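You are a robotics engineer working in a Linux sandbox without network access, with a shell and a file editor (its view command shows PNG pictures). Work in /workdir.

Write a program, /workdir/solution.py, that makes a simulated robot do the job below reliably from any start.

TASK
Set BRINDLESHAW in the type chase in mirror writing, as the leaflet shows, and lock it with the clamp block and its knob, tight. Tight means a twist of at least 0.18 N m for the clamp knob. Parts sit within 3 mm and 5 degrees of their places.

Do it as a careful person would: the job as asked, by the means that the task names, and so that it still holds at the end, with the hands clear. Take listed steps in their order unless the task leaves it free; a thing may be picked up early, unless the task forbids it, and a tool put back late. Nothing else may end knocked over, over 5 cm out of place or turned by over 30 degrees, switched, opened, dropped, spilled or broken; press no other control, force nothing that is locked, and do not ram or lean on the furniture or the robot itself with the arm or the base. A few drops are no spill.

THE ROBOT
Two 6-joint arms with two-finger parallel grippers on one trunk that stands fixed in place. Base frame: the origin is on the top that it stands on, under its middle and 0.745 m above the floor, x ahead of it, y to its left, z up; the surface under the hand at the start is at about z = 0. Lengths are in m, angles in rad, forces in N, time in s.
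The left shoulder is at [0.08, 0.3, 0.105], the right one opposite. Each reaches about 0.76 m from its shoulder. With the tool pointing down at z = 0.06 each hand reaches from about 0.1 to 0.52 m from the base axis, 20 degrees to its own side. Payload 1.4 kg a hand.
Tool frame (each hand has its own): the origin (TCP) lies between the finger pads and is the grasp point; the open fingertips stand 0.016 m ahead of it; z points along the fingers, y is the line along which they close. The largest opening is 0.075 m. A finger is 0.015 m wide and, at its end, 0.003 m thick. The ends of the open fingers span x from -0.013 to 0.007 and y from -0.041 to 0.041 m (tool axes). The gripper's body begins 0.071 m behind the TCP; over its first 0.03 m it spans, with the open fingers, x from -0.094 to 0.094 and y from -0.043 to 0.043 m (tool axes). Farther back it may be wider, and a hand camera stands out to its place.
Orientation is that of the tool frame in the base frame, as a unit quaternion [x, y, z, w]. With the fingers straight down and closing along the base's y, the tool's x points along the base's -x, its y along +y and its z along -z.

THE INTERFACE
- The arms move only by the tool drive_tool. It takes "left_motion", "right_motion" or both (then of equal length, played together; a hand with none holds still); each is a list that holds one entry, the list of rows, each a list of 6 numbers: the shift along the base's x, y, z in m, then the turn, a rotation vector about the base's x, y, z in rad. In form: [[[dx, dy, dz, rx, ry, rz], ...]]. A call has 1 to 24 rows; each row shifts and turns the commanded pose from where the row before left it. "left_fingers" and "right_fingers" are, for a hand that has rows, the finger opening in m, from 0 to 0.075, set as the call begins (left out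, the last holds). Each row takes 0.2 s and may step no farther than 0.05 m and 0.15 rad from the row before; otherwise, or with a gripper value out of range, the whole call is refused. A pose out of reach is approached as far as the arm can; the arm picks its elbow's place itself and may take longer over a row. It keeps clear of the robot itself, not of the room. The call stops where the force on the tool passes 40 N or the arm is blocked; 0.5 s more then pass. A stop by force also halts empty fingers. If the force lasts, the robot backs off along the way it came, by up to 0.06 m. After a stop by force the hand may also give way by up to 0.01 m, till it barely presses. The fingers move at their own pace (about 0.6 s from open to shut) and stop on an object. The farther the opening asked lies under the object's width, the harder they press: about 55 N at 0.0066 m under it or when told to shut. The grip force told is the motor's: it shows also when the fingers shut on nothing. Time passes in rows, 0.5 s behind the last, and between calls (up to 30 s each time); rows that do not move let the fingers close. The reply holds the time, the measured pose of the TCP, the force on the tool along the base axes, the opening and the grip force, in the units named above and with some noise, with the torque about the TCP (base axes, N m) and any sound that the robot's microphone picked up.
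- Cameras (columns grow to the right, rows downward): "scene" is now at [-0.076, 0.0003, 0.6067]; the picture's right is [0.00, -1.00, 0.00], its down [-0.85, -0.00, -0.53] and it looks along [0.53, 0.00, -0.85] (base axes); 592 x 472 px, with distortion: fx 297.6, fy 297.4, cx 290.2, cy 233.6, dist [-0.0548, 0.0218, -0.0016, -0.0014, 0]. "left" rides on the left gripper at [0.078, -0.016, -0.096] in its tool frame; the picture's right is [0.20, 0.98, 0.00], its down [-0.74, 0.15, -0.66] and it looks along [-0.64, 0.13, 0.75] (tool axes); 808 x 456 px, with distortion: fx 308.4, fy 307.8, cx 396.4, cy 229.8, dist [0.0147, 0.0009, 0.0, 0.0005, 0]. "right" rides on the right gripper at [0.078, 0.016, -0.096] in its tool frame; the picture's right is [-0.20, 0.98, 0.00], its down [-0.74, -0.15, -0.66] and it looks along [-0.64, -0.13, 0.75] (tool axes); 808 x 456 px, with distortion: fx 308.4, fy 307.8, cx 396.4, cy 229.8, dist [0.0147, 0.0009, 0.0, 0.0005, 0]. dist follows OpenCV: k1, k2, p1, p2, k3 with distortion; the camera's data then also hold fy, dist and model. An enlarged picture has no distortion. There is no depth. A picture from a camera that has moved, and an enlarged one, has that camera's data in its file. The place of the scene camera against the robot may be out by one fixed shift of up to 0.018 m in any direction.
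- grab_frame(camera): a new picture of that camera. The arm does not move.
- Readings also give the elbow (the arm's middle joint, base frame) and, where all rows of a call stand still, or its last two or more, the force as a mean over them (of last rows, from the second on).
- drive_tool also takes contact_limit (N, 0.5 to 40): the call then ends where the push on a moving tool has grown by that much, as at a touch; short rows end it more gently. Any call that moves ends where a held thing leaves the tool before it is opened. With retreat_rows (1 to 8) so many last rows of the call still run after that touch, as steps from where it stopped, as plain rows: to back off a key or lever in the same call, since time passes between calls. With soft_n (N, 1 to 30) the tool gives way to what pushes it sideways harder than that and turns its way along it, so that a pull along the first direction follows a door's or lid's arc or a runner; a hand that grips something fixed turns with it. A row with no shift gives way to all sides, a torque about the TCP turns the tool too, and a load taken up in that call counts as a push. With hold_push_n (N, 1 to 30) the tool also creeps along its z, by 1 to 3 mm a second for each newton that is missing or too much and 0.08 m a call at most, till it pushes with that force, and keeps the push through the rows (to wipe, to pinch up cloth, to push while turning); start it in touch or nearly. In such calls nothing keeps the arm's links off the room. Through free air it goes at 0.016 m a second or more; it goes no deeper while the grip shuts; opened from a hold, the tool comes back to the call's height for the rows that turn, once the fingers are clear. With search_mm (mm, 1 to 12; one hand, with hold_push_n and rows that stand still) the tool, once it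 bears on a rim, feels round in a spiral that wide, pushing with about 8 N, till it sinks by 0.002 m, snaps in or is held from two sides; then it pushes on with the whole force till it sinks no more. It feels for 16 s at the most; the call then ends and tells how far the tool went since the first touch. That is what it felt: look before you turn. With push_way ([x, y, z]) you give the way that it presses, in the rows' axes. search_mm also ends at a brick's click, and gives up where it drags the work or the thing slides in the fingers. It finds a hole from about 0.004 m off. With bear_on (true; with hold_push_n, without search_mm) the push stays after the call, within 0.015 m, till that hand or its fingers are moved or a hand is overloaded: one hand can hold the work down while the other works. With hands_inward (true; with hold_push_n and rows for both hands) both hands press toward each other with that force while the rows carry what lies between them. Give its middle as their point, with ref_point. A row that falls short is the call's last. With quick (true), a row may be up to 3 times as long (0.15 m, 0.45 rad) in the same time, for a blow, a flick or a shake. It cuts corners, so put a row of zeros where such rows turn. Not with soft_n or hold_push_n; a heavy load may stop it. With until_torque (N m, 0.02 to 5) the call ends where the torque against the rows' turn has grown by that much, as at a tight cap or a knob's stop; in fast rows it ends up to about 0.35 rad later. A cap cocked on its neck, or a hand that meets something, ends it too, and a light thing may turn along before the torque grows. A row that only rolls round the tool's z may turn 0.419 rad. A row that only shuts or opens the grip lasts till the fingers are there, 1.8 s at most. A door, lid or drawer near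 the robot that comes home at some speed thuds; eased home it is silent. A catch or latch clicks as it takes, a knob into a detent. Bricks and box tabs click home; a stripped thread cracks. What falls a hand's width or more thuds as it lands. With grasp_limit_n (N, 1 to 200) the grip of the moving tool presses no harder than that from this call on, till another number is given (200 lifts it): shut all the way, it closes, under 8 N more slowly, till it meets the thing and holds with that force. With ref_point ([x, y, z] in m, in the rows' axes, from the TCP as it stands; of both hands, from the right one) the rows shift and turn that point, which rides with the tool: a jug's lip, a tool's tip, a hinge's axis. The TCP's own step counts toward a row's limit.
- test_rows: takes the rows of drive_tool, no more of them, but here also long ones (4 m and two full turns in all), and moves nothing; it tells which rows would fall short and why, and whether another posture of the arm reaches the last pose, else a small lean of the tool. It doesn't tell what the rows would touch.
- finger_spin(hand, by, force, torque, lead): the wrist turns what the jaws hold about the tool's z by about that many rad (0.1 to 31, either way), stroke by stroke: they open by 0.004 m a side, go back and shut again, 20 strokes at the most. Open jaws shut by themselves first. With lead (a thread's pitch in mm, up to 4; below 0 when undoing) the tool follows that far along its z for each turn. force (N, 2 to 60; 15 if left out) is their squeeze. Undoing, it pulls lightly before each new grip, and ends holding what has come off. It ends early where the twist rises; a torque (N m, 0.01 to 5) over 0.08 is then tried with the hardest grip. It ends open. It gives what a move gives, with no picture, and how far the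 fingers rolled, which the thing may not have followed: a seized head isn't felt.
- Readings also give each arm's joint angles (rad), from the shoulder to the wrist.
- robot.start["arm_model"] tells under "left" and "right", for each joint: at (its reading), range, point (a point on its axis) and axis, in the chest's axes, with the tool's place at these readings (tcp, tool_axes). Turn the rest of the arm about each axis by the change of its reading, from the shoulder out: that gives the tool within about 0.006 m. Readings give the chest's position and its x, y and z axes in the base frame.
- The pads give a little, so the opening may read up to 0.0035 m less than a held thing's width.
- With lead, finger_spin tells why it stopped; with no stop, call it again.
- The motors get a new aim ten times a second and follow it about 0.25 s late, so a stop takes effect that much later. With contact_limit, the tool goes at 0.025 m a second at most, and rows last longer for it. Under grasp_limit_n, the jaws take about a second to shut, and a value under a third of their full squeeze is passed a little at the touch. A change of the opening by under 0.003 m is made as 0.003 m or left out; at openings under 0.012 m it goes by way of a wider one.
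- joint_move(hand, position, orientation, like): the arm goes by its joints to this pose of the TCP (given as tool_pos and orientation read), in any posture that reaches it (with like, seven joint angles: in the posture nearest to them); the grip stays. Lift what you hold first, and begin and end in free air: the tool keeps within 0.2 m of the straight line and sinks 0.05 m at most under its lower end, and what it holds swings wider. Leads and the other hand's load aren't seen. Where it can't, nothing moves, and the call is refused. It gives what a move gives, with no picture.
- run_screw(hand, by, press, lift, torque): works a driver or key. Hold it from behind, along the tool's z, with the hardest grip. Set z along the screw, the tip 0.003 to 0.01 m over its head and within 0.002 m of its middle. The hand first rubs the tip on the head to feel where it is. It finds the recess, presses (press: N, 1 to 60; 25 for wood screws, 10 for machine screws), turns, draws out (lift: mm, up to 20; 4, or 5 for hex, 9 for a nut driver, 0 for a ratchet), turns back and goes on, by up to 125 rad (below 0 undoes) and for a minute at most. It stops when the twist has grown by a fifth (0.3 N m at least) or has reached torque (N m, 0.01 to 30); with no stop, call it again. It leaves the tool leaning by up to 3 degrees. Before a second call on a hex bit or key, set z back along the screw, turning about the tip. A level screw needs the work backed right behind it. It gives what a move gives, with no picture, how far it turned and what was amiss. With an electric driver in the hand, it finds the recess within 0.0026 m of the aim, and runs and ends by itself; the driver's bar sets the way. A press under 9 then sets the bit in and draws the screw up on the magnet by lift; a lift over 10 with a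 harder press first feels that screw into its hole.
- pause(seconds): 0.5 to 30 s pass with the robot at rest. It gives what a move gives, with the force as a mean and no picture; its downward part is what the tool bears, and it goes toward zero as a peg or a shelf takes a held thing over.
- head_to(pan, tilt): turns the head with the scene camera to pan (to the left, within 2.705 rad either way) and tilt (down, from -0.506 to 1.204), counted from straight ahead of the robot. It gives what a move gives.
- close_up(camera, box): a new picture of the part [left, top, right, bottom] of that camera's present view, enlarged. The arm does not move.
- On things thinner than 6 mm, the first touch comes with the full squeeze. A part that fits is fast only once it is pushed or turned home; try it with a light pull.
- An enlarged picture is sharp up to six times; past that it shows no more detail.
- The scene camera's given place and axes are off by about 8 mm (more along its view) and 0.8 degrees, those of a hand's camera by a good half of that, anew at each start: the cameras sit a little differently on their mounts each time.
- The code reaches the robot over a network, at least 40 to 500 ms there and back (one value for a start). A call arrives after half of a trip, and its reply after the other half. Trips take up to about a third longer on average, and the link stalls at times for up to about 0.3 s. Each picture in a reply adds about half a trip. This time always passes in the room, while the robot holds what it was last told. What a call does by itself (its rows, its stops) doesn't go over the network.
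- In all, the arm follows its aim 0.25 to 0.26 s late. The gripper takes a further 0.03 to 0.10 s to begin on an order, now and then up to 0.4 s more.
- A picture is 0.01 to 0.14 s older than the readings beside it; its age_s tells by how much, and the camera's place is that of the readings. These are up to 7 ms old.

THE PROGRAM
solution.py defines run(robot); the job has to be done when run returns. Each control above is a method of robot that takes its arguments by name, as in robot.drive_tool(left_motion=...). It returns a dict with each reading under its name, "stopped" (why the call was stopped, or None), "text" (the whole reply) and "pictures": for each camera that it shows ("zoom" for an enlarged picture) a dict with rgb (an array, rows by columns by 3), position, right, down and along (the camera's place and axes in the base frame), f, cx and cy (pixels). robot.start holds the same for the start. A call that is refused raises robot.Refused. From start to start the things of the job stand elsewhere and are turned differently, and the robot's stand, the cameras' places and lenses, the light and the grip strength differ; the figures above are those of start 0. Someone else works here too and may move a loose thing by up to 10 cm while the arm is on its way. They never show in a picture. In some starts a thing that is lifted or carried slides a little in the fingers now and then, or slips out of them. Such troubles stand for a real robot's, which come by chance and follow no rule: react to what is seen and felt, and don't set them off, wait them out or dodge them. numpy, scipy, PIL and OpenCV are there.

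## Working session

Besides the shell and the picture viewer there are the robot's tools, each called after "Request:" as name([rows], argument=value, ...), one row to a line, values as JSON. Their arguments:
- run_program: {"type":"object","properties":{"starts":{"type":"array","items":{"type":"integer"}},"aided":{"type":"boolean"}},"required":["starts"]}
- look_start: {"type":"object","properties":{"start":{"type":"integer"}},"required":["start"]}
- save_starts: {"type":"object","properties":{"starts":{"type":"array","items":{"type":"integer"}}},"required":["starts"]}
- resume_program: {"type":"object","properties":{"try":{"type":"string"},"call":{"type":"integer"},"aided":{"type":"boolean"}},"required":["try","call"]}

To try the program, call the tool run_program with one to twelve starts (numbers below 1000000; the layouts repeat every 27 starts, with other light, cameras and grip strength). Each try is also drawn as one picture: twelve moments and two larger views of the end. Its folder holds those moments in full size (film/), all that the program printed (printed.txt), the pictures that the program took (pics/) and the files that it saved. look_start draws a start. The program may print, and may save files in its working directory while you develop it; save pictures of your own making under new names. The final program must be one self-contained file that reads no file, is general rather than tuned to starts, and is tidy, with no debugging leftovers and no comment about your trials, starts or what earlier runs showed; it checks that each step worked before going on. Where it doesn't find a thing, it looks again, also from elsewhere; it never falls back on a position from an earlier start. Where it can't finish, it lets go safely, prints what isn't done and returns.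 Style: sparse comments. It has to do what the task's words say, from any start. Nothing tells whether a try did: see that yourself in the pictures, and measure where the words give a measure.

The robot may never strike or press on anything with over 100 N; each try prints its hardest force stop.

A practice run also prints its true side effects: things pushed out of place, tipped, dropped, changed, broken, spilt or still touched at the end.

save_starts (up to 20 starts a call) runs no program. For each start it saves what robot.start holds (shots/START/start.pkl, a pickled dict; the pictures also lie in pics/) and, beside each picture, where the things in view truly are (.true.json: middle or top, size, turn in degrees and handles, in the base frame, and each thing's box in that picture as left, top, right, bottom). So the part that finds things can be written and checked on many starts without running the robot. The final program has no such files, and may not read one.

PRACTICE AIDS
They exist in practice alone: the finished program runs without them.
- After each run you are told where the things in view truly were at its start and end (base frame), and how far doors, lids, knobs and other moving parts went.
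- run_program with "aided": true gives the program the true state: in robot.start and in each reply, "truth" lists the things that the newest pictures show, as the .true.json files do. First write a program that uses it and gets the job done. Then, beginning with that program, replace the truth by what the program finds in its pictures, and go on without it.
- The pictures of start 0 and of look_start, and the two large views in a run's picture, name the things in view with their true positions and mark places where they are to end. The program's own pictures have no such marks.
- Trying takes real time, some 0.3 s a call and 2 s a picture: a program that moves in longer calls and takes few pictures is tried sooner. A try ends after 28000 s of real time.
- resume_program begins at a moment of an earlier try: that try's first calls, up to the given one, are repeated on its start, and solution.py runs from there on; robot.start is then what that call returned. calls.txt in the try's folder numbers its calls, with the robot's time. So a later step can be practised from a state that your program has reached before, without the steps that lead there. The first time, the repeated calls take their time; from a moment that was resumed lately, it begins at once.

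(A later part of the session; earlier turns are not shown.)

```bash
cd /workdir && cat src/plan.py
```

```text
GRIP_LOW = 11.9 * MM
CARRY = 0.054
FINGER_SIDE = np.vstack([np.linspace(a, b, 25) for a, b in (((7, 0, -8), (7, 0, 16)), ((7, 0, 16), (-5.3, 0, 16)),
                                                             ((-5.3, 0, 16), (-25, 0, -8)))]) * MM
# Turn about the part's z, lean about the closing line, and how little that way of holding is liked.
SETTING_GRIPS = ((0, 0, 0), (0, -0.18, 0.1), (0, 0.2, 0.3), (0, -0.35, 0.3), (0, 0.4, 1.5),
                 (math.pi, -0.35, 0.6), (math.pi, -0.2, 1.2))
BLOCK_GRIPS = (*SETTING_GRIPS, (math.pi, 0, 1.2), (math.pi, 0.2, 1.3), (math.pi, 0.4, 1.5))
KNOB_LEANS = (0, -0.3, 0.3)
# The hand leans this far to take a fallen part, and as far the other way to put it down; its weight does the rest.
RIGHTING, STEEPEST = 0.63, 0.7
MOVING_GRIPS = tuple((turn, lean, cost) for turn in np.arange(4) * math.pi / 2
                     for lean, cost in ((0, 0.3), (-0.35, 0.65), (0.3, 0.6), (-0.58, 1.5), (-0.66, 1.7)))


def finger_reach(t, top):
    """The fingers' lowest point in a part's frame, and from where to where along x they reach below top."""
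    p = apply(t, FINGER_SIDE)
    low = p[p[:, 2] < max(top, p[:, 2].min() + MM)]
    return p[:, 2].min(), low[:, 0].min(), low[:, 0].max()


@lru_cache(None)
def grasp(name, turn, lean, setting, depth=0.0):
    """The tool in a part's frame. For setting, the fingers keep clear of the part's neighbour in the row."""
    t = pose(r=rot((0, 0, turn * setting)) @ rot((math.pi, 0, 0)) @ rot((0, lean, 0)))
    t[2, 3] = (GRIP_LOW if setting else size_of(name)[2] - depth) - finger_reach(t, 0)[0]
    _, back, front = finger_reach(t, min(size_of(name)[2], SHOULDER))
    if name != "knob" or lean:
        t[0, 3] = -(back + front) / 2
    if setting:
        t[0, 3] = min(t[0, 3], size_of(name)[0] / 2 - front - 1.3 * MM)
    return t if setting else pose(r=(0, 0, turn)) @ t


def knob_grasp(turn, lean):
    return grasp("knob", turn, lean, False, KNOB_H - KNOB_NECK)


def righting_grasp(name, turn):
    t = pose(r=rot((0, 0, turn)) @ rot((math.pi, 0, 0)) @ rot((0, -RIGHTING * math.cos(turn), 0)))
    t[2, 3] = max(size_of(name)[2] / 2 - 6 * MM, 2.5 * MM) - finger_reach(t, 0)[0]
    t[0, 3] = -apply(t, (0, 0, TIP))[0] - 2 * MM
    return t


def put_down(name, g):
    """The name of a part held by the grip g once it is put down, and the tool in the frame that it comes to rest in."""
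    size, square = size_of(name), abs(g[2, 1]) < 0.3
    if square and fallen(name) and g[0, 2] < -0.45:
        tip, lie = max(math.asin(g[0, 2]) - RIGHTING, -math.pi / 2), int(name[-1])
        g = pose((size[2] / 2, 0, 0), (0, tip, 0)) @ pose((size[0] / 2, 0, 0)) @ g
        return (part_of(name) + "1", g) if lie == 4 else (part_of(name), pose(r=(0, 0, -lie * math.pi / 2)) @ g)
    if square and g[2, 2] < -math.cos(STEEPEST):
        return name, g
    upright = rot(np.cross((0, 0, 1), g[:3, 2]) / np.sinc(math.acos(-g[2, 2]) / math.pi))
    return name, pose((0, 0, np.abs(upright[2]) @ size / 2), upright) @ lift(-size[2] / 2) @ g


def grips(name, setting):
    if name == "knob":
        return [(knob_grasp(turn, lean), abs(lean)) for turn in np.arange(24) * math.pi / 12
                for lean in (*KNOB_LEANS, -0.55, 0.55)]
    if setting:
        return [(grasp(name, turn, lean, True), cost)
                for turn, lean, cost in (BLOCK_GRIPS if name == "block" else SETTING_GRIPS)]
    depths = [(20 * MM if name == "knob1" else 13 * MM, 0)]
    if fallen(name) and part_of(name) in WIDTH:
        # A fallen letter is taken by its top, above the rim of a tray.
        depths = [(5.5 * MM, 0), (4 * MM, 0.4)]
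    found = [(g, cost + more) for turn, lean, cost in MOVING_GRIPS for depth, more in depths
             if width_in(name, g := grasp(name, turn, lean, False, depth)) < 0.04]
    ends = (-0.022, 0.022) if size_of(name)[0] > 0.05 else ()
    return found + [(pose((x, 0, 0)) @ g, cost + 0.5) for g, cost in found for x in ends]


def edge_grips(name, t):
    """Grips from above for a letter or the block that has come to rest on an edge."""
    heading = round(math.atan2(t[2, 1], t[2, 0]) / (math.pi / 2)) * math.pi / 2
    middle = pose(size_of(name) * (0, 0, 0.5), rot((0, 0, heading)) @ rot((0, 0.72, 0)))
    found = [(middle @ pose(r=rot((0, 0, turn)) @ rot((math.pi, 0, 0)) @ rot((0, lean, 0))) @ lift(depth - TIP),
              cost + more) for turn, lean, cost in MOVING_GRIPS
             for depth, more in ((3 * MM, 0.3), (-8 * MM, 1.5 + 10 * abs(math.sin(turn))))]
    return [(g, cost) for g, cost in found if width_in(name, g) < 0.04]


def rolled(angle):
    return lift(TIP) @ pose(r=(angle, 0, 0)) @ lift(-TIP)


def swayed(choices):
    """The same grips with the hand tilted sideways about its fingertips, as it has to be near the foot of an arm."""
    return [(g @ rolled(angle), cost + 1) for g, cost in choices for angle in (-0.36, -0.2, 0.2, 0.36)]


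def width_in(name, g):
    return 2 * KNOB_R if name == "knob" else np.abs(g[:3, 1]) @ (size_of(name) - (0, 0, 2 * MM))


def cheapest(ways):
    return sorted(ways, key=lambda way: way[0])


def carried(t):
    return lift(max(CARRY - t[2, 3], 0.035)) @ t


def perch(hand, heading, radius=0.2, z=0.155):
    a = SIDE[hand] * heading
    return pose((0.06 + radius * math.cos(a), 0.3 * SIDE[hand] + radius * math.sin(a), z),
                rot((0, 0, a)) @ rot((0, math.pi, 0)))


class Planner(Sight):
    """Chooses grips, places and ways that the arms can take without touching anything."""

    def __init__(self, robot):
        super().__init__(robot)
        self.rng = np.random.default_rng(0)

    def fixtures(self):
        return MAST + (card_solids(self.world["card"]) if "card" in self.world else [])

    def clearance(self, arm, q, opening, solids):
        return min(distance(points_of(arm.solids(q, opening)[1:]), solids), arm.leeway(q, opening) + 0.012)

    def rest(self, arm):
        """Joints at which an arm is out of the other's way."""
        choices = [arm.joints(perch(arm.name, heading)) for heading in (0.9, 1.3, 0.5, 0.1)]
        return next((q for q in choices if self.clearance(arm, q, 0.04, self.fixtures()) > 0.03), choices[-1])

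    def strain(self, arm, t):
        """How near a tool pose takes an arm to its limits: 0 with room to spare, None beyond them."""
        q = arm.joints(t)
        room = min((q - Q_LOW).min(), (Q_HIGH - q).min(), (q[2] - 0.45) / 2)
        return None if room < 0.06 else max(0.25 - room, 0) * 4 + max(0.8 - q[2], 0) * 5

    def brushes(self, arm, t, tool, opening):
        """Whether a hand that leans far over to the part at t would touch the top, a tray or another thing."""
        things = [s for name, there in self.all_things().items() if apart(t, there) > 0.008
                  for s in solids_of(name, there)]
        points = np.vstack([points_of(things), *[(*xy, 0.012) for xy in self.clutter]])
        return (tool[2, 2] > -math.cos(STEEPEST)
                or distance(points, arm.solids(arm.joints(tool), opening)[HAND - 2:]) < 0.007)

    def effort(self, arm, t, g, solids, opening):
        """The cost of holding a part at t by the grip g and of lifting it from there, or None if it cannot be done."""
        tools = [t @ g, carried(t) @ g]
        strains = [self.strain(arm, tool) for tool in tools]
        if None in strains or tools[0][2, 2] > -math.cos(0.5) and self.brushes(arm, t, tools[0], opening):
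            return None
        room = min(self.clearance(arm, arm.joints(tool), opening, solids) for tool in tools)
        if room < 0.008:
            return None
        # Near its own body, the robot may refuse the small moves with which the tool is settled.
        leeway = min(arm.leeway(arm.joints(tool), opening) for tool in tools)
        return max(strains) + 25 * max(0.045 - room, 0) + 100 * max(0.02 - room, 0) + 150 * max(0.018 - leeway, 0)

    def surroundings(self, arm):
        return self.fixtures() + arm.other.solids(self.rest(arm.other), 0.04)

    def can_reach(self, arm, t, room):
        return (self.strain(arm, t) is not None
                and self.clearance(arm, arm.joints(t), 0.075, self.surroundings(arm)) > room)

    def neighbours(self, name):
        return [s for other, t in self.all_things().items() if other != name for s in solids_of(other, t)]

    def crowding(self, arm, name, t, g):
        """A cost for open fingers that would come down askew, or on or near other things."""
        tool, width = t @ g, width_in(name, g)
        tips = [apply(tool, FINGER_SIDE + (0, s * (width / 2 + y), 0)) for s in (1, -1) for y in (0.003, 0.01, 0.017)]
        roots = points_of(arm.solids(arm.joints(tool), width + 0.016)[-3:-1])
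        room = min(distance(np.vstack([*tips, roots]), self.neighbours(name)), np.min(tips, (0, 1))[2])
        return 1000 * max(0.0015 - room, 0) + 4 * abs(tool[2, 1])

    def ways_to_hold(self, name, t, setting):
        """(cost, arm, grip) for all that can take a part at t, the cheapest first."""
        found, choices = [], grips(name, setting)
        if not setting and part_of(name) != "knob":
            choices += edge_grips(name, t) if t[2, 2] < 0.9 else swayed(choices)
        for arm in self.arms:
            solids = self.surroundings(arm)
            for g, cost in choices:
                effort = self.effort(arm, t, g, solids, width_in(name, g) + 0.016)
                if effort is not None:
                    found.append((cost + effort, arm, g))
        return cheapest(found)

    def arc(self, arm, at, g):
        """(cost, first, last): the headings between which an arm can best turn the knob at a place, clockwise."""
        solids, step, best = self.surroundings(arm), math.pi / 18, None
        efforts = [self.effort(arm, pose(at, (0, 0, -k * step)), g, solids, 0.045) for k in range(36)]
        for k in range(36):
            span = list(takewhile(lambda effort: effort is not None, (efforts[(k + j) % 36] for j in range(14))))
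            for n in range(4, len(span) + 1):
                way = max(span[:n]) + 2.5 / (n - 1), -k * step, -(k + n - 1) * step
                best = min(best or way, way)
        return best

    def spots(self, name, near):
        """Free places on the top, the nearest to a point first."""
        things = [*self.world.things().values(), *(foot[0] for foot in FEET)]
        hull = cv2.convexHull(np.float32([t[:2, 3] for t in things] + self.clutter))
        solids = self.neighbours(name) + MAST + grown(FEET, 0.015)
        grid = np.stack(np.meshgrid(np.arange(-0.1, 0.5, 0.02), np.arange(-0.6, 0.61, 0.02)), -1).reshape(-1, 2)
        room = 0.03 + size_of(name)[0] / 2
        for xy in grid[np.argsort(np.linalg.norm(grid - near, axis=1))]:
            if (cv2.pointPolygonTest(hull, tuple(map(float, xy)), True) > 0.01
                    and distance(np.array([(*xy, 0.01)]), solids) > room
                    and all(np.linalg.norm(xy - at) > room for at in self.clutter)):
                yield xy

    def relay(self, name, arm, g, onward, near):
        """(cost, pose) of a place where an arm can put a part down for one of the onward ways to take it up."""
        solids = {a: self.surroundings(a) for a in self.arms}
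        opening, best = max(width_in(name, g) + 0.016, 0.04), None
        for count, xy in enumerate(self.spots(name, near)):
            for yaw in np.arange(12) * math.pi / 6:
                t = pose((*xy, 0), (0, 0, yaw))
                if self.strain(arm, t @ g) is None:
                    continue
                for cost, taker, h in onward:
                    if self.strain(taker, t @ h) is None or best and cost > best[0]:
                        continue
                    efforts = [self.effort(a, t, grip, solids[a], opening) for a, grip in ((arm, g), (taker, h))]
                    if None not in efforts:
                        total = cost + sum(efforts) + self.crowding(taker, name, t, h) + np.linalg.norm(xy - near)
                        best = min(best or (total, t), (total, t), key=lambda b: b[0])
            if best and best[0] < onward[0][0] + 0.25 + 0.005 * count:
                break
        return best

    def path(self, arm, a, b):
        """Joint steps from a to b on which the tool does not sag."""
        ends = [forward(arm.name, q + arm.error) for q in (a, b)]
        steps = []
        for s in np.linspace(0, 1, int(np.abs(b - a).max() / 0.07) + 2)[1:]:
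            q = a + s * (b - a)
            t = forward(arm.name, q + arm.error)
            level = inverse(arm.name, lift(max(ends[0][2, 3] + s * (ends[1] - ends[0])[2, 3] - t[2, 3], 0)) @ t)
            if np.abs(level - arm.error - q).max() < 0.5:
                q = np.clip(level - arm.error, np.minimum(Q_LOW + 0.02, q), np.maximum(Q_HIGH - 0.02, q))
            steps.append(q)
        return steps

    def waypoints(self, arm, goal):
        """Random joints with the tool high and pointing down, in turn near an end of a way and anywhere between."""
        for k in range(1500):
            if k % 3:
                spread = self.rng.uniform(0.05, 0.4) * np.array([1, 0.5, 0.7, 0.7, 0.7, 2])
                q = self.rng.normal((arm.q, goal)[k % 3 - 1], spread)
            else:
                q = inverse(arm.name, perch(arm.name, 0, *self.rng.uniform((0.12, 0.09), (0.4, 0.16))))
                q[0] = self.rng.uniform(min(arm.q[0], goal[0]) - 0.6, max(arm.q[0], goal[0]) + 0.6)
                q[5] = self.rng.uniform(-1.9, 1.9)
            t = forward(arm.name, q + arm.error)
            if (Q_LOW + 0.06 < q).all() and (q < Q_HIGH - 0.06).all() and t[2, 3] > 0.09 and t[2, 2] < -0.85:
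                yield q

    def route(self, arm, goal, opening):
        """Joint steps to the goal: straight if that is free, otherwise by two trees that grow from both ends."""
        solids = self.fixtures() + arm.other.solids()
        rooms = [(end, self.clearance(arm, end, opening, solids) - 0.002) for end in (arm.q, goal)]

        def free(q):
            """Less room will do near an end of the way that has less."""
            need = min(0.025, *(room + 0.01 * max(np.abs(q - end).max() - 0.5, 0) for end, room in rooms))
            return self.clearance(arm, q, opening, solids) > need

        def free_steps(a, b):
            return list(takewhile(free, self.path(arm, a, b)))

        def joined(a, b):
            return len(free_steps(a, b)) == len(self.path(arm, a, b))
        ways, stops = [[[arm.q]], [[goal]]], [arm.q, goal] if joined(arm.q, goal) else None
        for k, q in enumerate(takewhile(lambda _: not stops, self.waypoints(arm, goal))):
            ends = []
            for tree in ways[::1 - 2 * (k % 2)]:
                way = min(tree, key=lambda way: np.linalg.norm((way[-1] - q) * (1, 1, 1, 1, 1, 0.4)))
                steps = free_steps(way[-1], q)
                if not steps:
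                    break
                tree.append(way + steps[-1:])
                ends.append(tree[-1])
                if len(ends) == 2 and np.abs(steps[-1] - q).max() < 1e-3:
                    first, second = ends[::1 - 2 * (k % 2)]
                    stops = first + second[-2::-1]
                q = steps[-1]
        if not stops:
            raise Trouble(f"no free way for the {arm.name} arm")
        steps, k = [], 0
        while k < len(stops) - 1:
            j = next(j for j in range(len(stops) - 1, k, -1) if j == k + 1 or joined(stops[k], stops[j]))
            steps, k = steps + self.path(arm, stops[k], stops[j]), j
        note("route", arm.name, len(stops) - 2, len(steps), [round(r, 3) for _, r in rooms].__repr__())
        return steps
```

```bash
cd /workdir && cat src/sight.py
```

```text
HALF_TURN = pose(r=(0, 0, math.pi))
TRAY_FLOOR = 4 * MM
SYMMETRIC = "IHSN"
SPOTTERS = {"chase": (spot_chase, 0.13), "block": (spot_block, 0.06), "knob": (spot_knob, 0.045)}
EVERYTHING = {*WIDTH, *SPOTTERS, "card"}
SPOT_ERROR = {"chase": (0.012, 0.005, 0.05), "card": (0.015, 0.015, 0.04), "block": (0.005, 0.004, 0.1),
              "knob": (0.004, 0.004, 0.08)}
# Height, middle, half length and half width of the stud, the channel, the walls and the base.
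CHASE_LEVELS = ((STUD_TOP - 3 * MM, STUD_X, 5 * MM, 5 * MM), (FLOOR, 0, CHANNEL_END, 9 * MM),
                (WALL_TOP, 0, CHASE_END, WALL_OUT + 3 * MM), (FLOOR, 0, CHASE_END, CHASE_SIDE))
# Places that are lighter on a part than on the same part turned by half a turn.
LIGHT_MARKS = {"block": np.column_stack([ring(-HOLE_X, 1.5 * MM, 6), np.full(6, BLOCK[2])]),
               "chase": np.vstack([np.linspace((STUD_X, 0, 0.026), (STUD_X, 0, 0.038), 12),
                                   np.linspace((-0.03, -0.029, FLOOR), (0.03, -0.029, FLOOR), 12)])}


def apart(a, b):
    return np.linalg.norm(a[:2, 3] - b[:2, 3])


def raised(t):
    """Whether a thing stands higher than a tray's floor, that is, in the chase."""
    return t[2, 3] > FLOOR / 2


def askew(t):
    return t[2, 2] < 0.96


def opposed(a, b):
    """Whether a would be nearer to b after half a turn about its own z."""
    return np.trace((inv(a) @ b)[:2, :2]) < 0


class Sight:
    """Finds and follows the things in the pictures of all three cameras."""

    def __init__(self, robot):
        self.robot, self.world = robot, World()
        self.head = Head(robot, self.world)
        self.arms = [Arm(robot, self.world, hand) for hand in SIDE]
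        self.arms[0].other, self.arms[1].other = self.arms[::-1]
        self.row, self.last_seen, self.clutter, self.dropped, self.card_seen = {}, {}, [], set(), 0

    def missing(self, names):
        known = [*self.world.things(), *self.row, *(arm.holds for arm in self.arms if arm.holds)]
        return set(names) - {part_of(name) for name in known}

    def remember(self, name, t):
        self.last_seen[part_of(name)] = t @ lying(name) if fallen(name) else t

    def known_as(self, part):
        return next((name for name in self.world.things() if part_of(name) == part), None)

    def parts_in_row(self):
        return {name: self.world["chase"] @ t for name, t in self.row.items()} if "chase" in self.world else {}

    def all_things(self):
        return {**self.world.things(), **self.parts_in_row()}

    def look(self, camera, at=None, size=0.0, card=True):
        view = camera.view(at, size)
        own = HAND - 2 if at is None else 0
        solids = MAST + [s for arm in self.arms for s in arm.solids()[:own if arm is camera else None]]
        view.hide(grown(solids, 0.012) + (card_solids(self.world["card"]) if card and "card" in self.world else []))
        return view

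    def hide_held(self, view):
        for arm in self.arms:
            if arm.holds:
                view.hide(grown(solids_of(arm.holds, arm.tool @ arm.in_hand), 1.5 * MM))

    def covers(self, name):
        """The solids that may cover a thing."""
        w, solids = self.world, []
        if "chase" in w and name != "card":
            solids += [s for part, t in self.parts_in_row().items() for s in solids_of(part, t)]
            if name == "chase":
                solids += [s for part, t in w.things().items() if part != name and raised(t)
                           for s in solids_of(part, t)]
            else:
                solids += solids_of("chase", w["chase"])[1:]
                if not fallen(name):
                    solids.append((w["chase"], (-CHASE_END, -WALL_IN, 0), (CHASE_END, WALL_IN, WALL_TOP)))
        return grown(solids, 0.5 * MM)

    def fit(self, views, name, t, cov, pivot=(0, 0, 0), sides_only=False):
        anchor = self.world["chase"] if name == "chase" and name in self.world else t
        covers = [(inv(anchor) @ frame, low, high) for frame, low, high in self.covers(name)]
        held = name in (arm.holds for arm in self.arms)
        in_chase = raised(t) and not held and not askew(t)
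        for view in views * (not held):
            self.hide_held(view)

        def model(eye):
            e = letter_edges(name, eye, in_chase) if name in WIDTH else edges_of(name, eye)
            if sides_only:
                e = e[np.abs(e[:, 3]) > 0.999]
            return e[~shadowed(e[:, :3] + (eye - e[:, :3]) * 0.004, eye, covers)]
        fit = track(views, model, t, cov, pivot, 60)
        show(name, views, model, fit.pose)
        return fit

    def grounded(self, view, name, t):
        """The pose of a thing that shows at t, moved along the line of sight onto what it stands on."""
        if name in ("chase", "card"):
            return pose((*t[:2, 3], 0), (0, 0, yaw_of(t)))
        size = size_of(name)
        top = view.project(apply(t, (0, 0, size[2])))

        def on(z):
            return pose((*view.on_level(top, z + size[2])[0, :2], z), (0, 0, yaw_of(t)))
        if "chase" in self.world:
            for z, x, along, across in CHASE_LEVELS[name != "knob":]:
                p = apply(inv(self.world["chase"]), on(z)[:3, 3])
                if abs(p[0] - x) < along and abs(p[1]) < across:
                    return on(z)
        return on(TRAY_FLOOR * (self.wood_around(view, t, max(size) / 2 + 0.01) > 0.5))

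    def take_in(self, view, name, fit):
        w, camera = self.world, view.camera
        if name == "card":
            fit = fit._replace(info=np.linalg.solve(np.eye(6) + 100 * fit.info @ w.NOISE, fit.info), pull=np.zeros(6))
        if name == "knob" and name in w:
            w.value[name] = w[name] @ pose(r=(0, 0, yaw_of(inv(w[name]) @ fit.pose)))
            w.loosen(name, [0, 0, 0, 0, 0, 0.1])
        if name not in w or w.surprise(camera, name, fit) > 40:
            note("NEW" if name not in w else f"MOVED {w.surprise(camera, name, fit):.0f}", name)
            if name in w and camera in self.arms:
                w.loosen((camera.name, "offset"), 0.2 * Arm.OFFSET[1])
            w.forget(self.known_as(part_of(name)))
            w.put(name, self.grounded(view, name, fit.pose), standing(0.05, 0.3))
            if (fallen(name) or fit.pose[2, 2] < 0.99) and w.surprise(camera, name, fit) > 40:
                note("ASKEW", name, round(w.surprise(camera, name, fit)), rotvec(fit.pose) * 57.3, fit.pose[:3, 3] * 1e3)
                if camera is self.head:
                    return
                w.put(name, fit.pose, np.repeat((0.05, 0.3), 3))
        w.observe(camera, name, fit)
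        self.remember(name, w[name])
        check(camera, name, w)

    def follow(self, name, views, slack=0.0):
        """Refines a thing's pose, if the views show it about where it is believed to be, give or take slack along x."""
        w, camera = self.world, views[0].camera
        cov = 2 * w.seen_from(camera, w[name], name)[1] + np.diag([slack ** 2, 0, 0, 0, 0, 0])
        fit = self.fit(views, name, w[name], cov)
        note("follow", name, round(fit.support, 2), round(fit.ends, 2), fit.count, difference(w[name], fit.pose, np.zeros(3)) * U)
        if name == "chase" and fit.ends < 0.42:
            fit = self.fit(views, name, w[name], cov, sides_only=True)
            note("SIDES ONLY", round(fit.support, 2))
        if fit.support < 0.52 or fit.count < 24:
            return False
        self.take_in(views[0], name, fit)
        return True

    def verify(self, name, t, views):
        """The fit of a thing that was spotted at t, or None if its edges are not there."""
        camera, t = views[0].camera, self.grounded(views[0], name, t)
        cov = self.world.seen_from(camera, t)[1]
        along, across, turn = SPOT_ERROR.get(name, (0.001, 0.001, 0.06))
        ray = apply(inv(t), camera.eye[:3, 3])
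        ray = np.r_[ray / ray[2], 0, 0, 0]
        cov = np.diag([along ** 2, across ** 2, 1e-7, cov[3, 3], cov[4, 4], turn ** 2]) + cov[2, 2] * np.outer(ray, ray)
        if name == "chase" and self.row and opposed(t, self.last_seen[name]):
            t, cov = t @ HALF_TURN, cov * np.outer(*[(-1, -1, 1, -1, -1, 1)] * 2)
        fit = self.fit(views, name, t, cov)
        if name in LIGHT_MARKS and fit.support > 0.4 and not (name == "chase" and self.row):
            contrast = self.mark_contrast(views, name, fit.pose)
            note("contrast", round(float(contrast), 2))
            if abs(contrast) < 0.2:
                return None
            if contrast < 0:
                fit = self.fit(views, name, fit.pose @ HALF_TURN, np.diag(np.diag(cov)) / 4)
        note("verify", camera.name, name, round(fit.support, 2), round(fit.ends, 2), fit.count, difference(t, fit.pose, np.zeros(3)) * U)
        return fit if fit.support > (0.55 if name in WIDTH else 0.6) and fit.ends > 0.42 and fit.count >= 24 else None

    def confirm(self, name, t, views):
        fit = self.verify(name, t, views)
        if fit:
            self.take_in(views[0], name, fit)
        return bool(fit)

    @staticmethod
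    def mark_contrast(views, name, t):
        """Above zero if a part lies the way round that t has it."""
        points = np.array([apply(t, LIGHT_MARKS[name]), apply(t @ HALF_TURN, LIGHT_MARKS[name])])
        for view in views:
            rgb, seen = view.colours(points)
            if seen.all(0).sum() >= 6:
                light = np.log(rgb[:, seen.all(0), 0] + 20)
                return (light[0] - light[1]).mean()
        return 0.0

    @staticmethod
    def wood_around(view, t, radius):
        rgb, seen = view.colours(apply(t, np.column_stack([ring(0, radius, 36), np.zeros(36)]))[None])
        return ((rgb[..., 0] > 1.45 * rgb[..., 2]) & seen).sum() / max(seen.sum(), 1)

    def read_letters(self, view, middle, half, wanted):
        """Takes in the wanted letters that stand around a point and tells which these are."""
        w, eye, fits, overruled = self.world, view.eye, {}, set()
        found = read_type(view, TRAY_FLOOR, middle, half)
        turns = [np.exp(1j * yaw_of(t)) for score, ((letter, t), *_) in found
                 if score > 0.6 and letter not in SYMMETRIC + "C"]
        for score, readings in found:
            at = self.grounded(view, *readings[0])
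            if not wanted & dict(readings).keys() or any(apart(at, t) < 0.007 for t in self.parts_in_row().values()):
                continue
            tries = []
            for letter, t in readings:
                if letter in SYMMETRIC:
                    if letter not in self.last_seen and not turns:
                        break
                    if opposed(t, self.last_seen.get(letter, pose(r=(0, 0, np.angle(sum(turns)))))):
                        t = t @ HALF_TURN
                fit = self.verify(letter, t, [view])
                if fit:
                    tries.append((fit.support, letter, fit))
            if not tries:
                continue
            _, letter, fit = max(tries)
            rivals = {other for other, t in w.things().items() if apart(at, t) < 0.015} - {letter, "chase"}
            doubts = bool(rivals) + (letter in w and apart(w[letter], at) > 0.05)
            # A good fit from close by overrules what was read from afar.
            sure = np.linalg.norm((eye - at)[:3, 3]) < 0.22 and fit.support > 0.68 and rivals <= set(WIDTH)
            if letter in wanted - {*self.row, *fits} and (sure or not doubts or doubts == 1 and score > 0.7):
                fits[letter] = fit
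                overruled |= rivals if sure else set()
        for letter, fit in fits.items():
            self.take_in(view, letter, fit._replace(pose=view.eye @ inv(eye) @ fit.pose))
        for letter in overruled - set(fits):
            note("OVERRULED", letter)
            w.forget(letter)
        return set(fits)

    def best_lie(self, view, starts, shift, tilt, turn):
        """(score, name, fit) for the best of some guesses (name, pose of the body's middle) at how a part lies."""
        found = []
        for name, middle in starts:
            ray = apply(inv(middle), view.eye[:3, 3])
            ray = np.r_[3 * shift * ray / np.linalg.norm(ray), 0, 0, 0]
            cov = np.diag([shift, shift, shift, tilt, tilt, turn]) ** 2 + np.outer(ray, ray)
            fit = self.fit([view], name, middle @ pose(-body_middle(name)), cov, body_middle(name))
            # The lie that is believed so far is given up only for a clearly better one.
            kept = name in self.world and (inv(self.world[name]) @ fit.pose)[0, 0] > 0.9
            found.append((fit.count * (fit.support - 0.5) + 3 * kept - 5 * (fit.pose[2, 2] < 0.99), name, fit))
        return max(found, key=lambda f: f[0])

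    def box_lie(self, view, part, at):
        """The name and the pose in which a letter or the block best fits a view."""
        found = []
        for tilts, spread in (([(0, 0)], 0.025), (ring(0, 0.45, 5), 0.15)):
            for lies in ("02", "4135"):
                rough = [(part + lies[0], pose(at, (*tilt, 0)) @ pose(r=(0, 0, k * math.pi / 6)))
                         for k in range(12) for tilt in tilts]
                _, name, fit = self.best_lie(view, rough, 3 * MM, spread, 0.18)
                fine = [(part + lie, fit.pose @ pose(body_middle(name), (0, 0, k * math.pi / 2)))
                        for lie in lies for k in range(4)]
                found.append(self.best_lie(view, fine, 0.8 * MM, 0.015, 0.03))
            _, name, fit = max(found, key=lambda f: f[0])
            if fit.support > 0.75:
                break
        t = fit.pose @ lying(name)
        if part in SYMMETRIC and opposed(t, self.last_seen[part]):
            t = t @ HALF_TURN
        name = max((part + lie for lie in "012345"), key=lambda name: (t @ inv(lying(name)))[2, 2])
        return name, t @ inv(lying(name))

    def knob_lie(self, view, at):
        """The knob may stand either way up, lie on its rim, or lean on its neck or on something else."""
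        def tilted(*lies):
            return [(name, pose(at, (0, 0, k * math.pi / 6)) @ pose(r=(0, -tilt, 0)))
                    for k in range(12) for name, tilt in lies]
        kept = pose(at, (0, 0, yaw_of(self.world["knob4"]) if "knob4" in self.world else 0))
        starts = tilted(("knob1", 0), ("knob1", KNOB_PROP)) + [("knob4", kept), ("knob5", kept)]
        found = [self.best_lie(view, starts, 3 * MM, 0.03, 0.18)]
        if found[0][2].support < 0.66:
            starts = tilted(("knob1", -0.6), ("knob4", 0.5), ("knob5", 0.4))
            found.append(self.best_lie(view, starts, 3 * MM, 0.15, 0.18))
        _, name, fit = max(found, key=lambda f: f[0])
        return name, fit.pose

    def find_fallen(self, camera, part, at):
        """Looks for a part that may lie any way up around a point, and tells the name it then goes by."""
        view, known = self.look(camera, at, 0.035 + size_of(part)[0] / 2), self.known_as(part)
        may_stand = part in WIDTH and not (known and askew(self.world[known]))
        if may_stand and part in self.read_letters(view, at, 0.02, set(WIDTH)):
            return part
        name, t = self.knob_lie(view, at) if part == "knob" else self.box_lie(view, part, at)
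        name = name.rstrip("5")
        fit = self.fit([view], name, t, np.diag([0.5 * MM] * 3 + [0.01, 0.01, 0.08 if name == "knob" else 0.01]) ** 2)
        note("FALLEN", camera.name, name, round(fit.support, 2), fit.count, t[:3, 3] * 1e3, rotvec(t) * 57.3)
        taken = any(apart(t, there) < 0.011 for other, there in self.all_things().items()
                    if other in WIDTH and other != part)
        if taken or fit.support < (0.6 if part == "knob" else 0.66) or fit.count < 40:
            return None
        self.take_in(view, name, fit)
        return name

    def sight_card(self, view):
        """One corner of the leaflet may be taken for another, so only the fuller views of it count."""
        for _, t in spot_card(view):
            fit = self.verify("card", t, [view])
            if fit and fit.count * fit.support > 0.7 * self.card_seen:
                self.card_seen = max(self.card_seen, fit.count * fit.support)
                self.take_in(view, "card", fit)

    def scan(self, camera, wanted):
        """Looks for things all over a camera's view and tells which of them it saw."""
        view, seen = self.look(camera, card="card" not in wanted), set()
        if "card" in wanted:
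            if camera is self.head:
                self.sight_card(view)
            if "card" in self.world:
                view.hide(card_solids(self.world["card"]))
        for name, (spot, size) in SPOTTERS.items():
            if name in wanted - self.dropped and any(self.confirm(name, t, [self.look(camera, t[:3, 3], size), view])
                                                     for _, t in spot(view)[:2]):
                seen.add(name)
        if wanted & set(WIDTH):
            for middle, half in spot_warm(view)[:5]:
                seen |= self.read_letters(self.look(camera, middle, half + 0.015), middle, half, wanted - seen)
        view.hide(grown([s for name, t in self.all_things().items() if name in WIDTH
                         for s in solids_of(name, t)], 3 * MM))
        for part in self.missing(wanted - {"chase", "card"}) & self.last_seen.keys():
            spot = SPOTTERS[part][0] if part in SPOTTERS else spot_brass
            if any(self.find_fallen(camera, part, apply(t, (0, 0, 0.015))) for _, t in spot(view)):
                seen.add(part)
        if "chase" in self.world and any(raised(t) for name, t in self.world.things().items() if part_of(name) in seen):
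            self.follow("chase", [view])
        return seen

    def sight_held(self, arm, view, scales=(1, 3, 6)):
        """Refines where the held part sits in the hand; False if it is not seen there."""
        name, t, across, best = arm.holds, arm.tool @ arm.in_hand, abs(arm.in_hand[1, 1]) < 0.5, 0.45
        view = copy(view)
        view.hidden = finger_mask(view, arm.tool, arm.opening)
        for scale in takewhile(lambda _: best < 0.65, scales):
            spread = np.array([0.8 * MM * scale, 0.5 * MM, 0.8 * MM * scale, 0.01, 0.03 * scale, 0.01])
            if name == "knob":
                spread[[1, 3, 5]] = spread[0], spread[4], 0.1
            elif across:
                spread = spread[[1, 0, 2, 4, 3, 5]]
            fit = self.fit([view], name, t, np.diag(spread) ** 2, (0, 0, 0.017))
            note("held", name, scale, round(fit.support, 2), fit.count, difference(t, fit.pose, np.zeros(3)) * U)
            if fit.support > best + 0.01 * (scale - 1) and fit.count >= 20:
                best, arm.in_hand = fit.support, inv(arm.tool) @ fit.pose
        return best > 0.45
```

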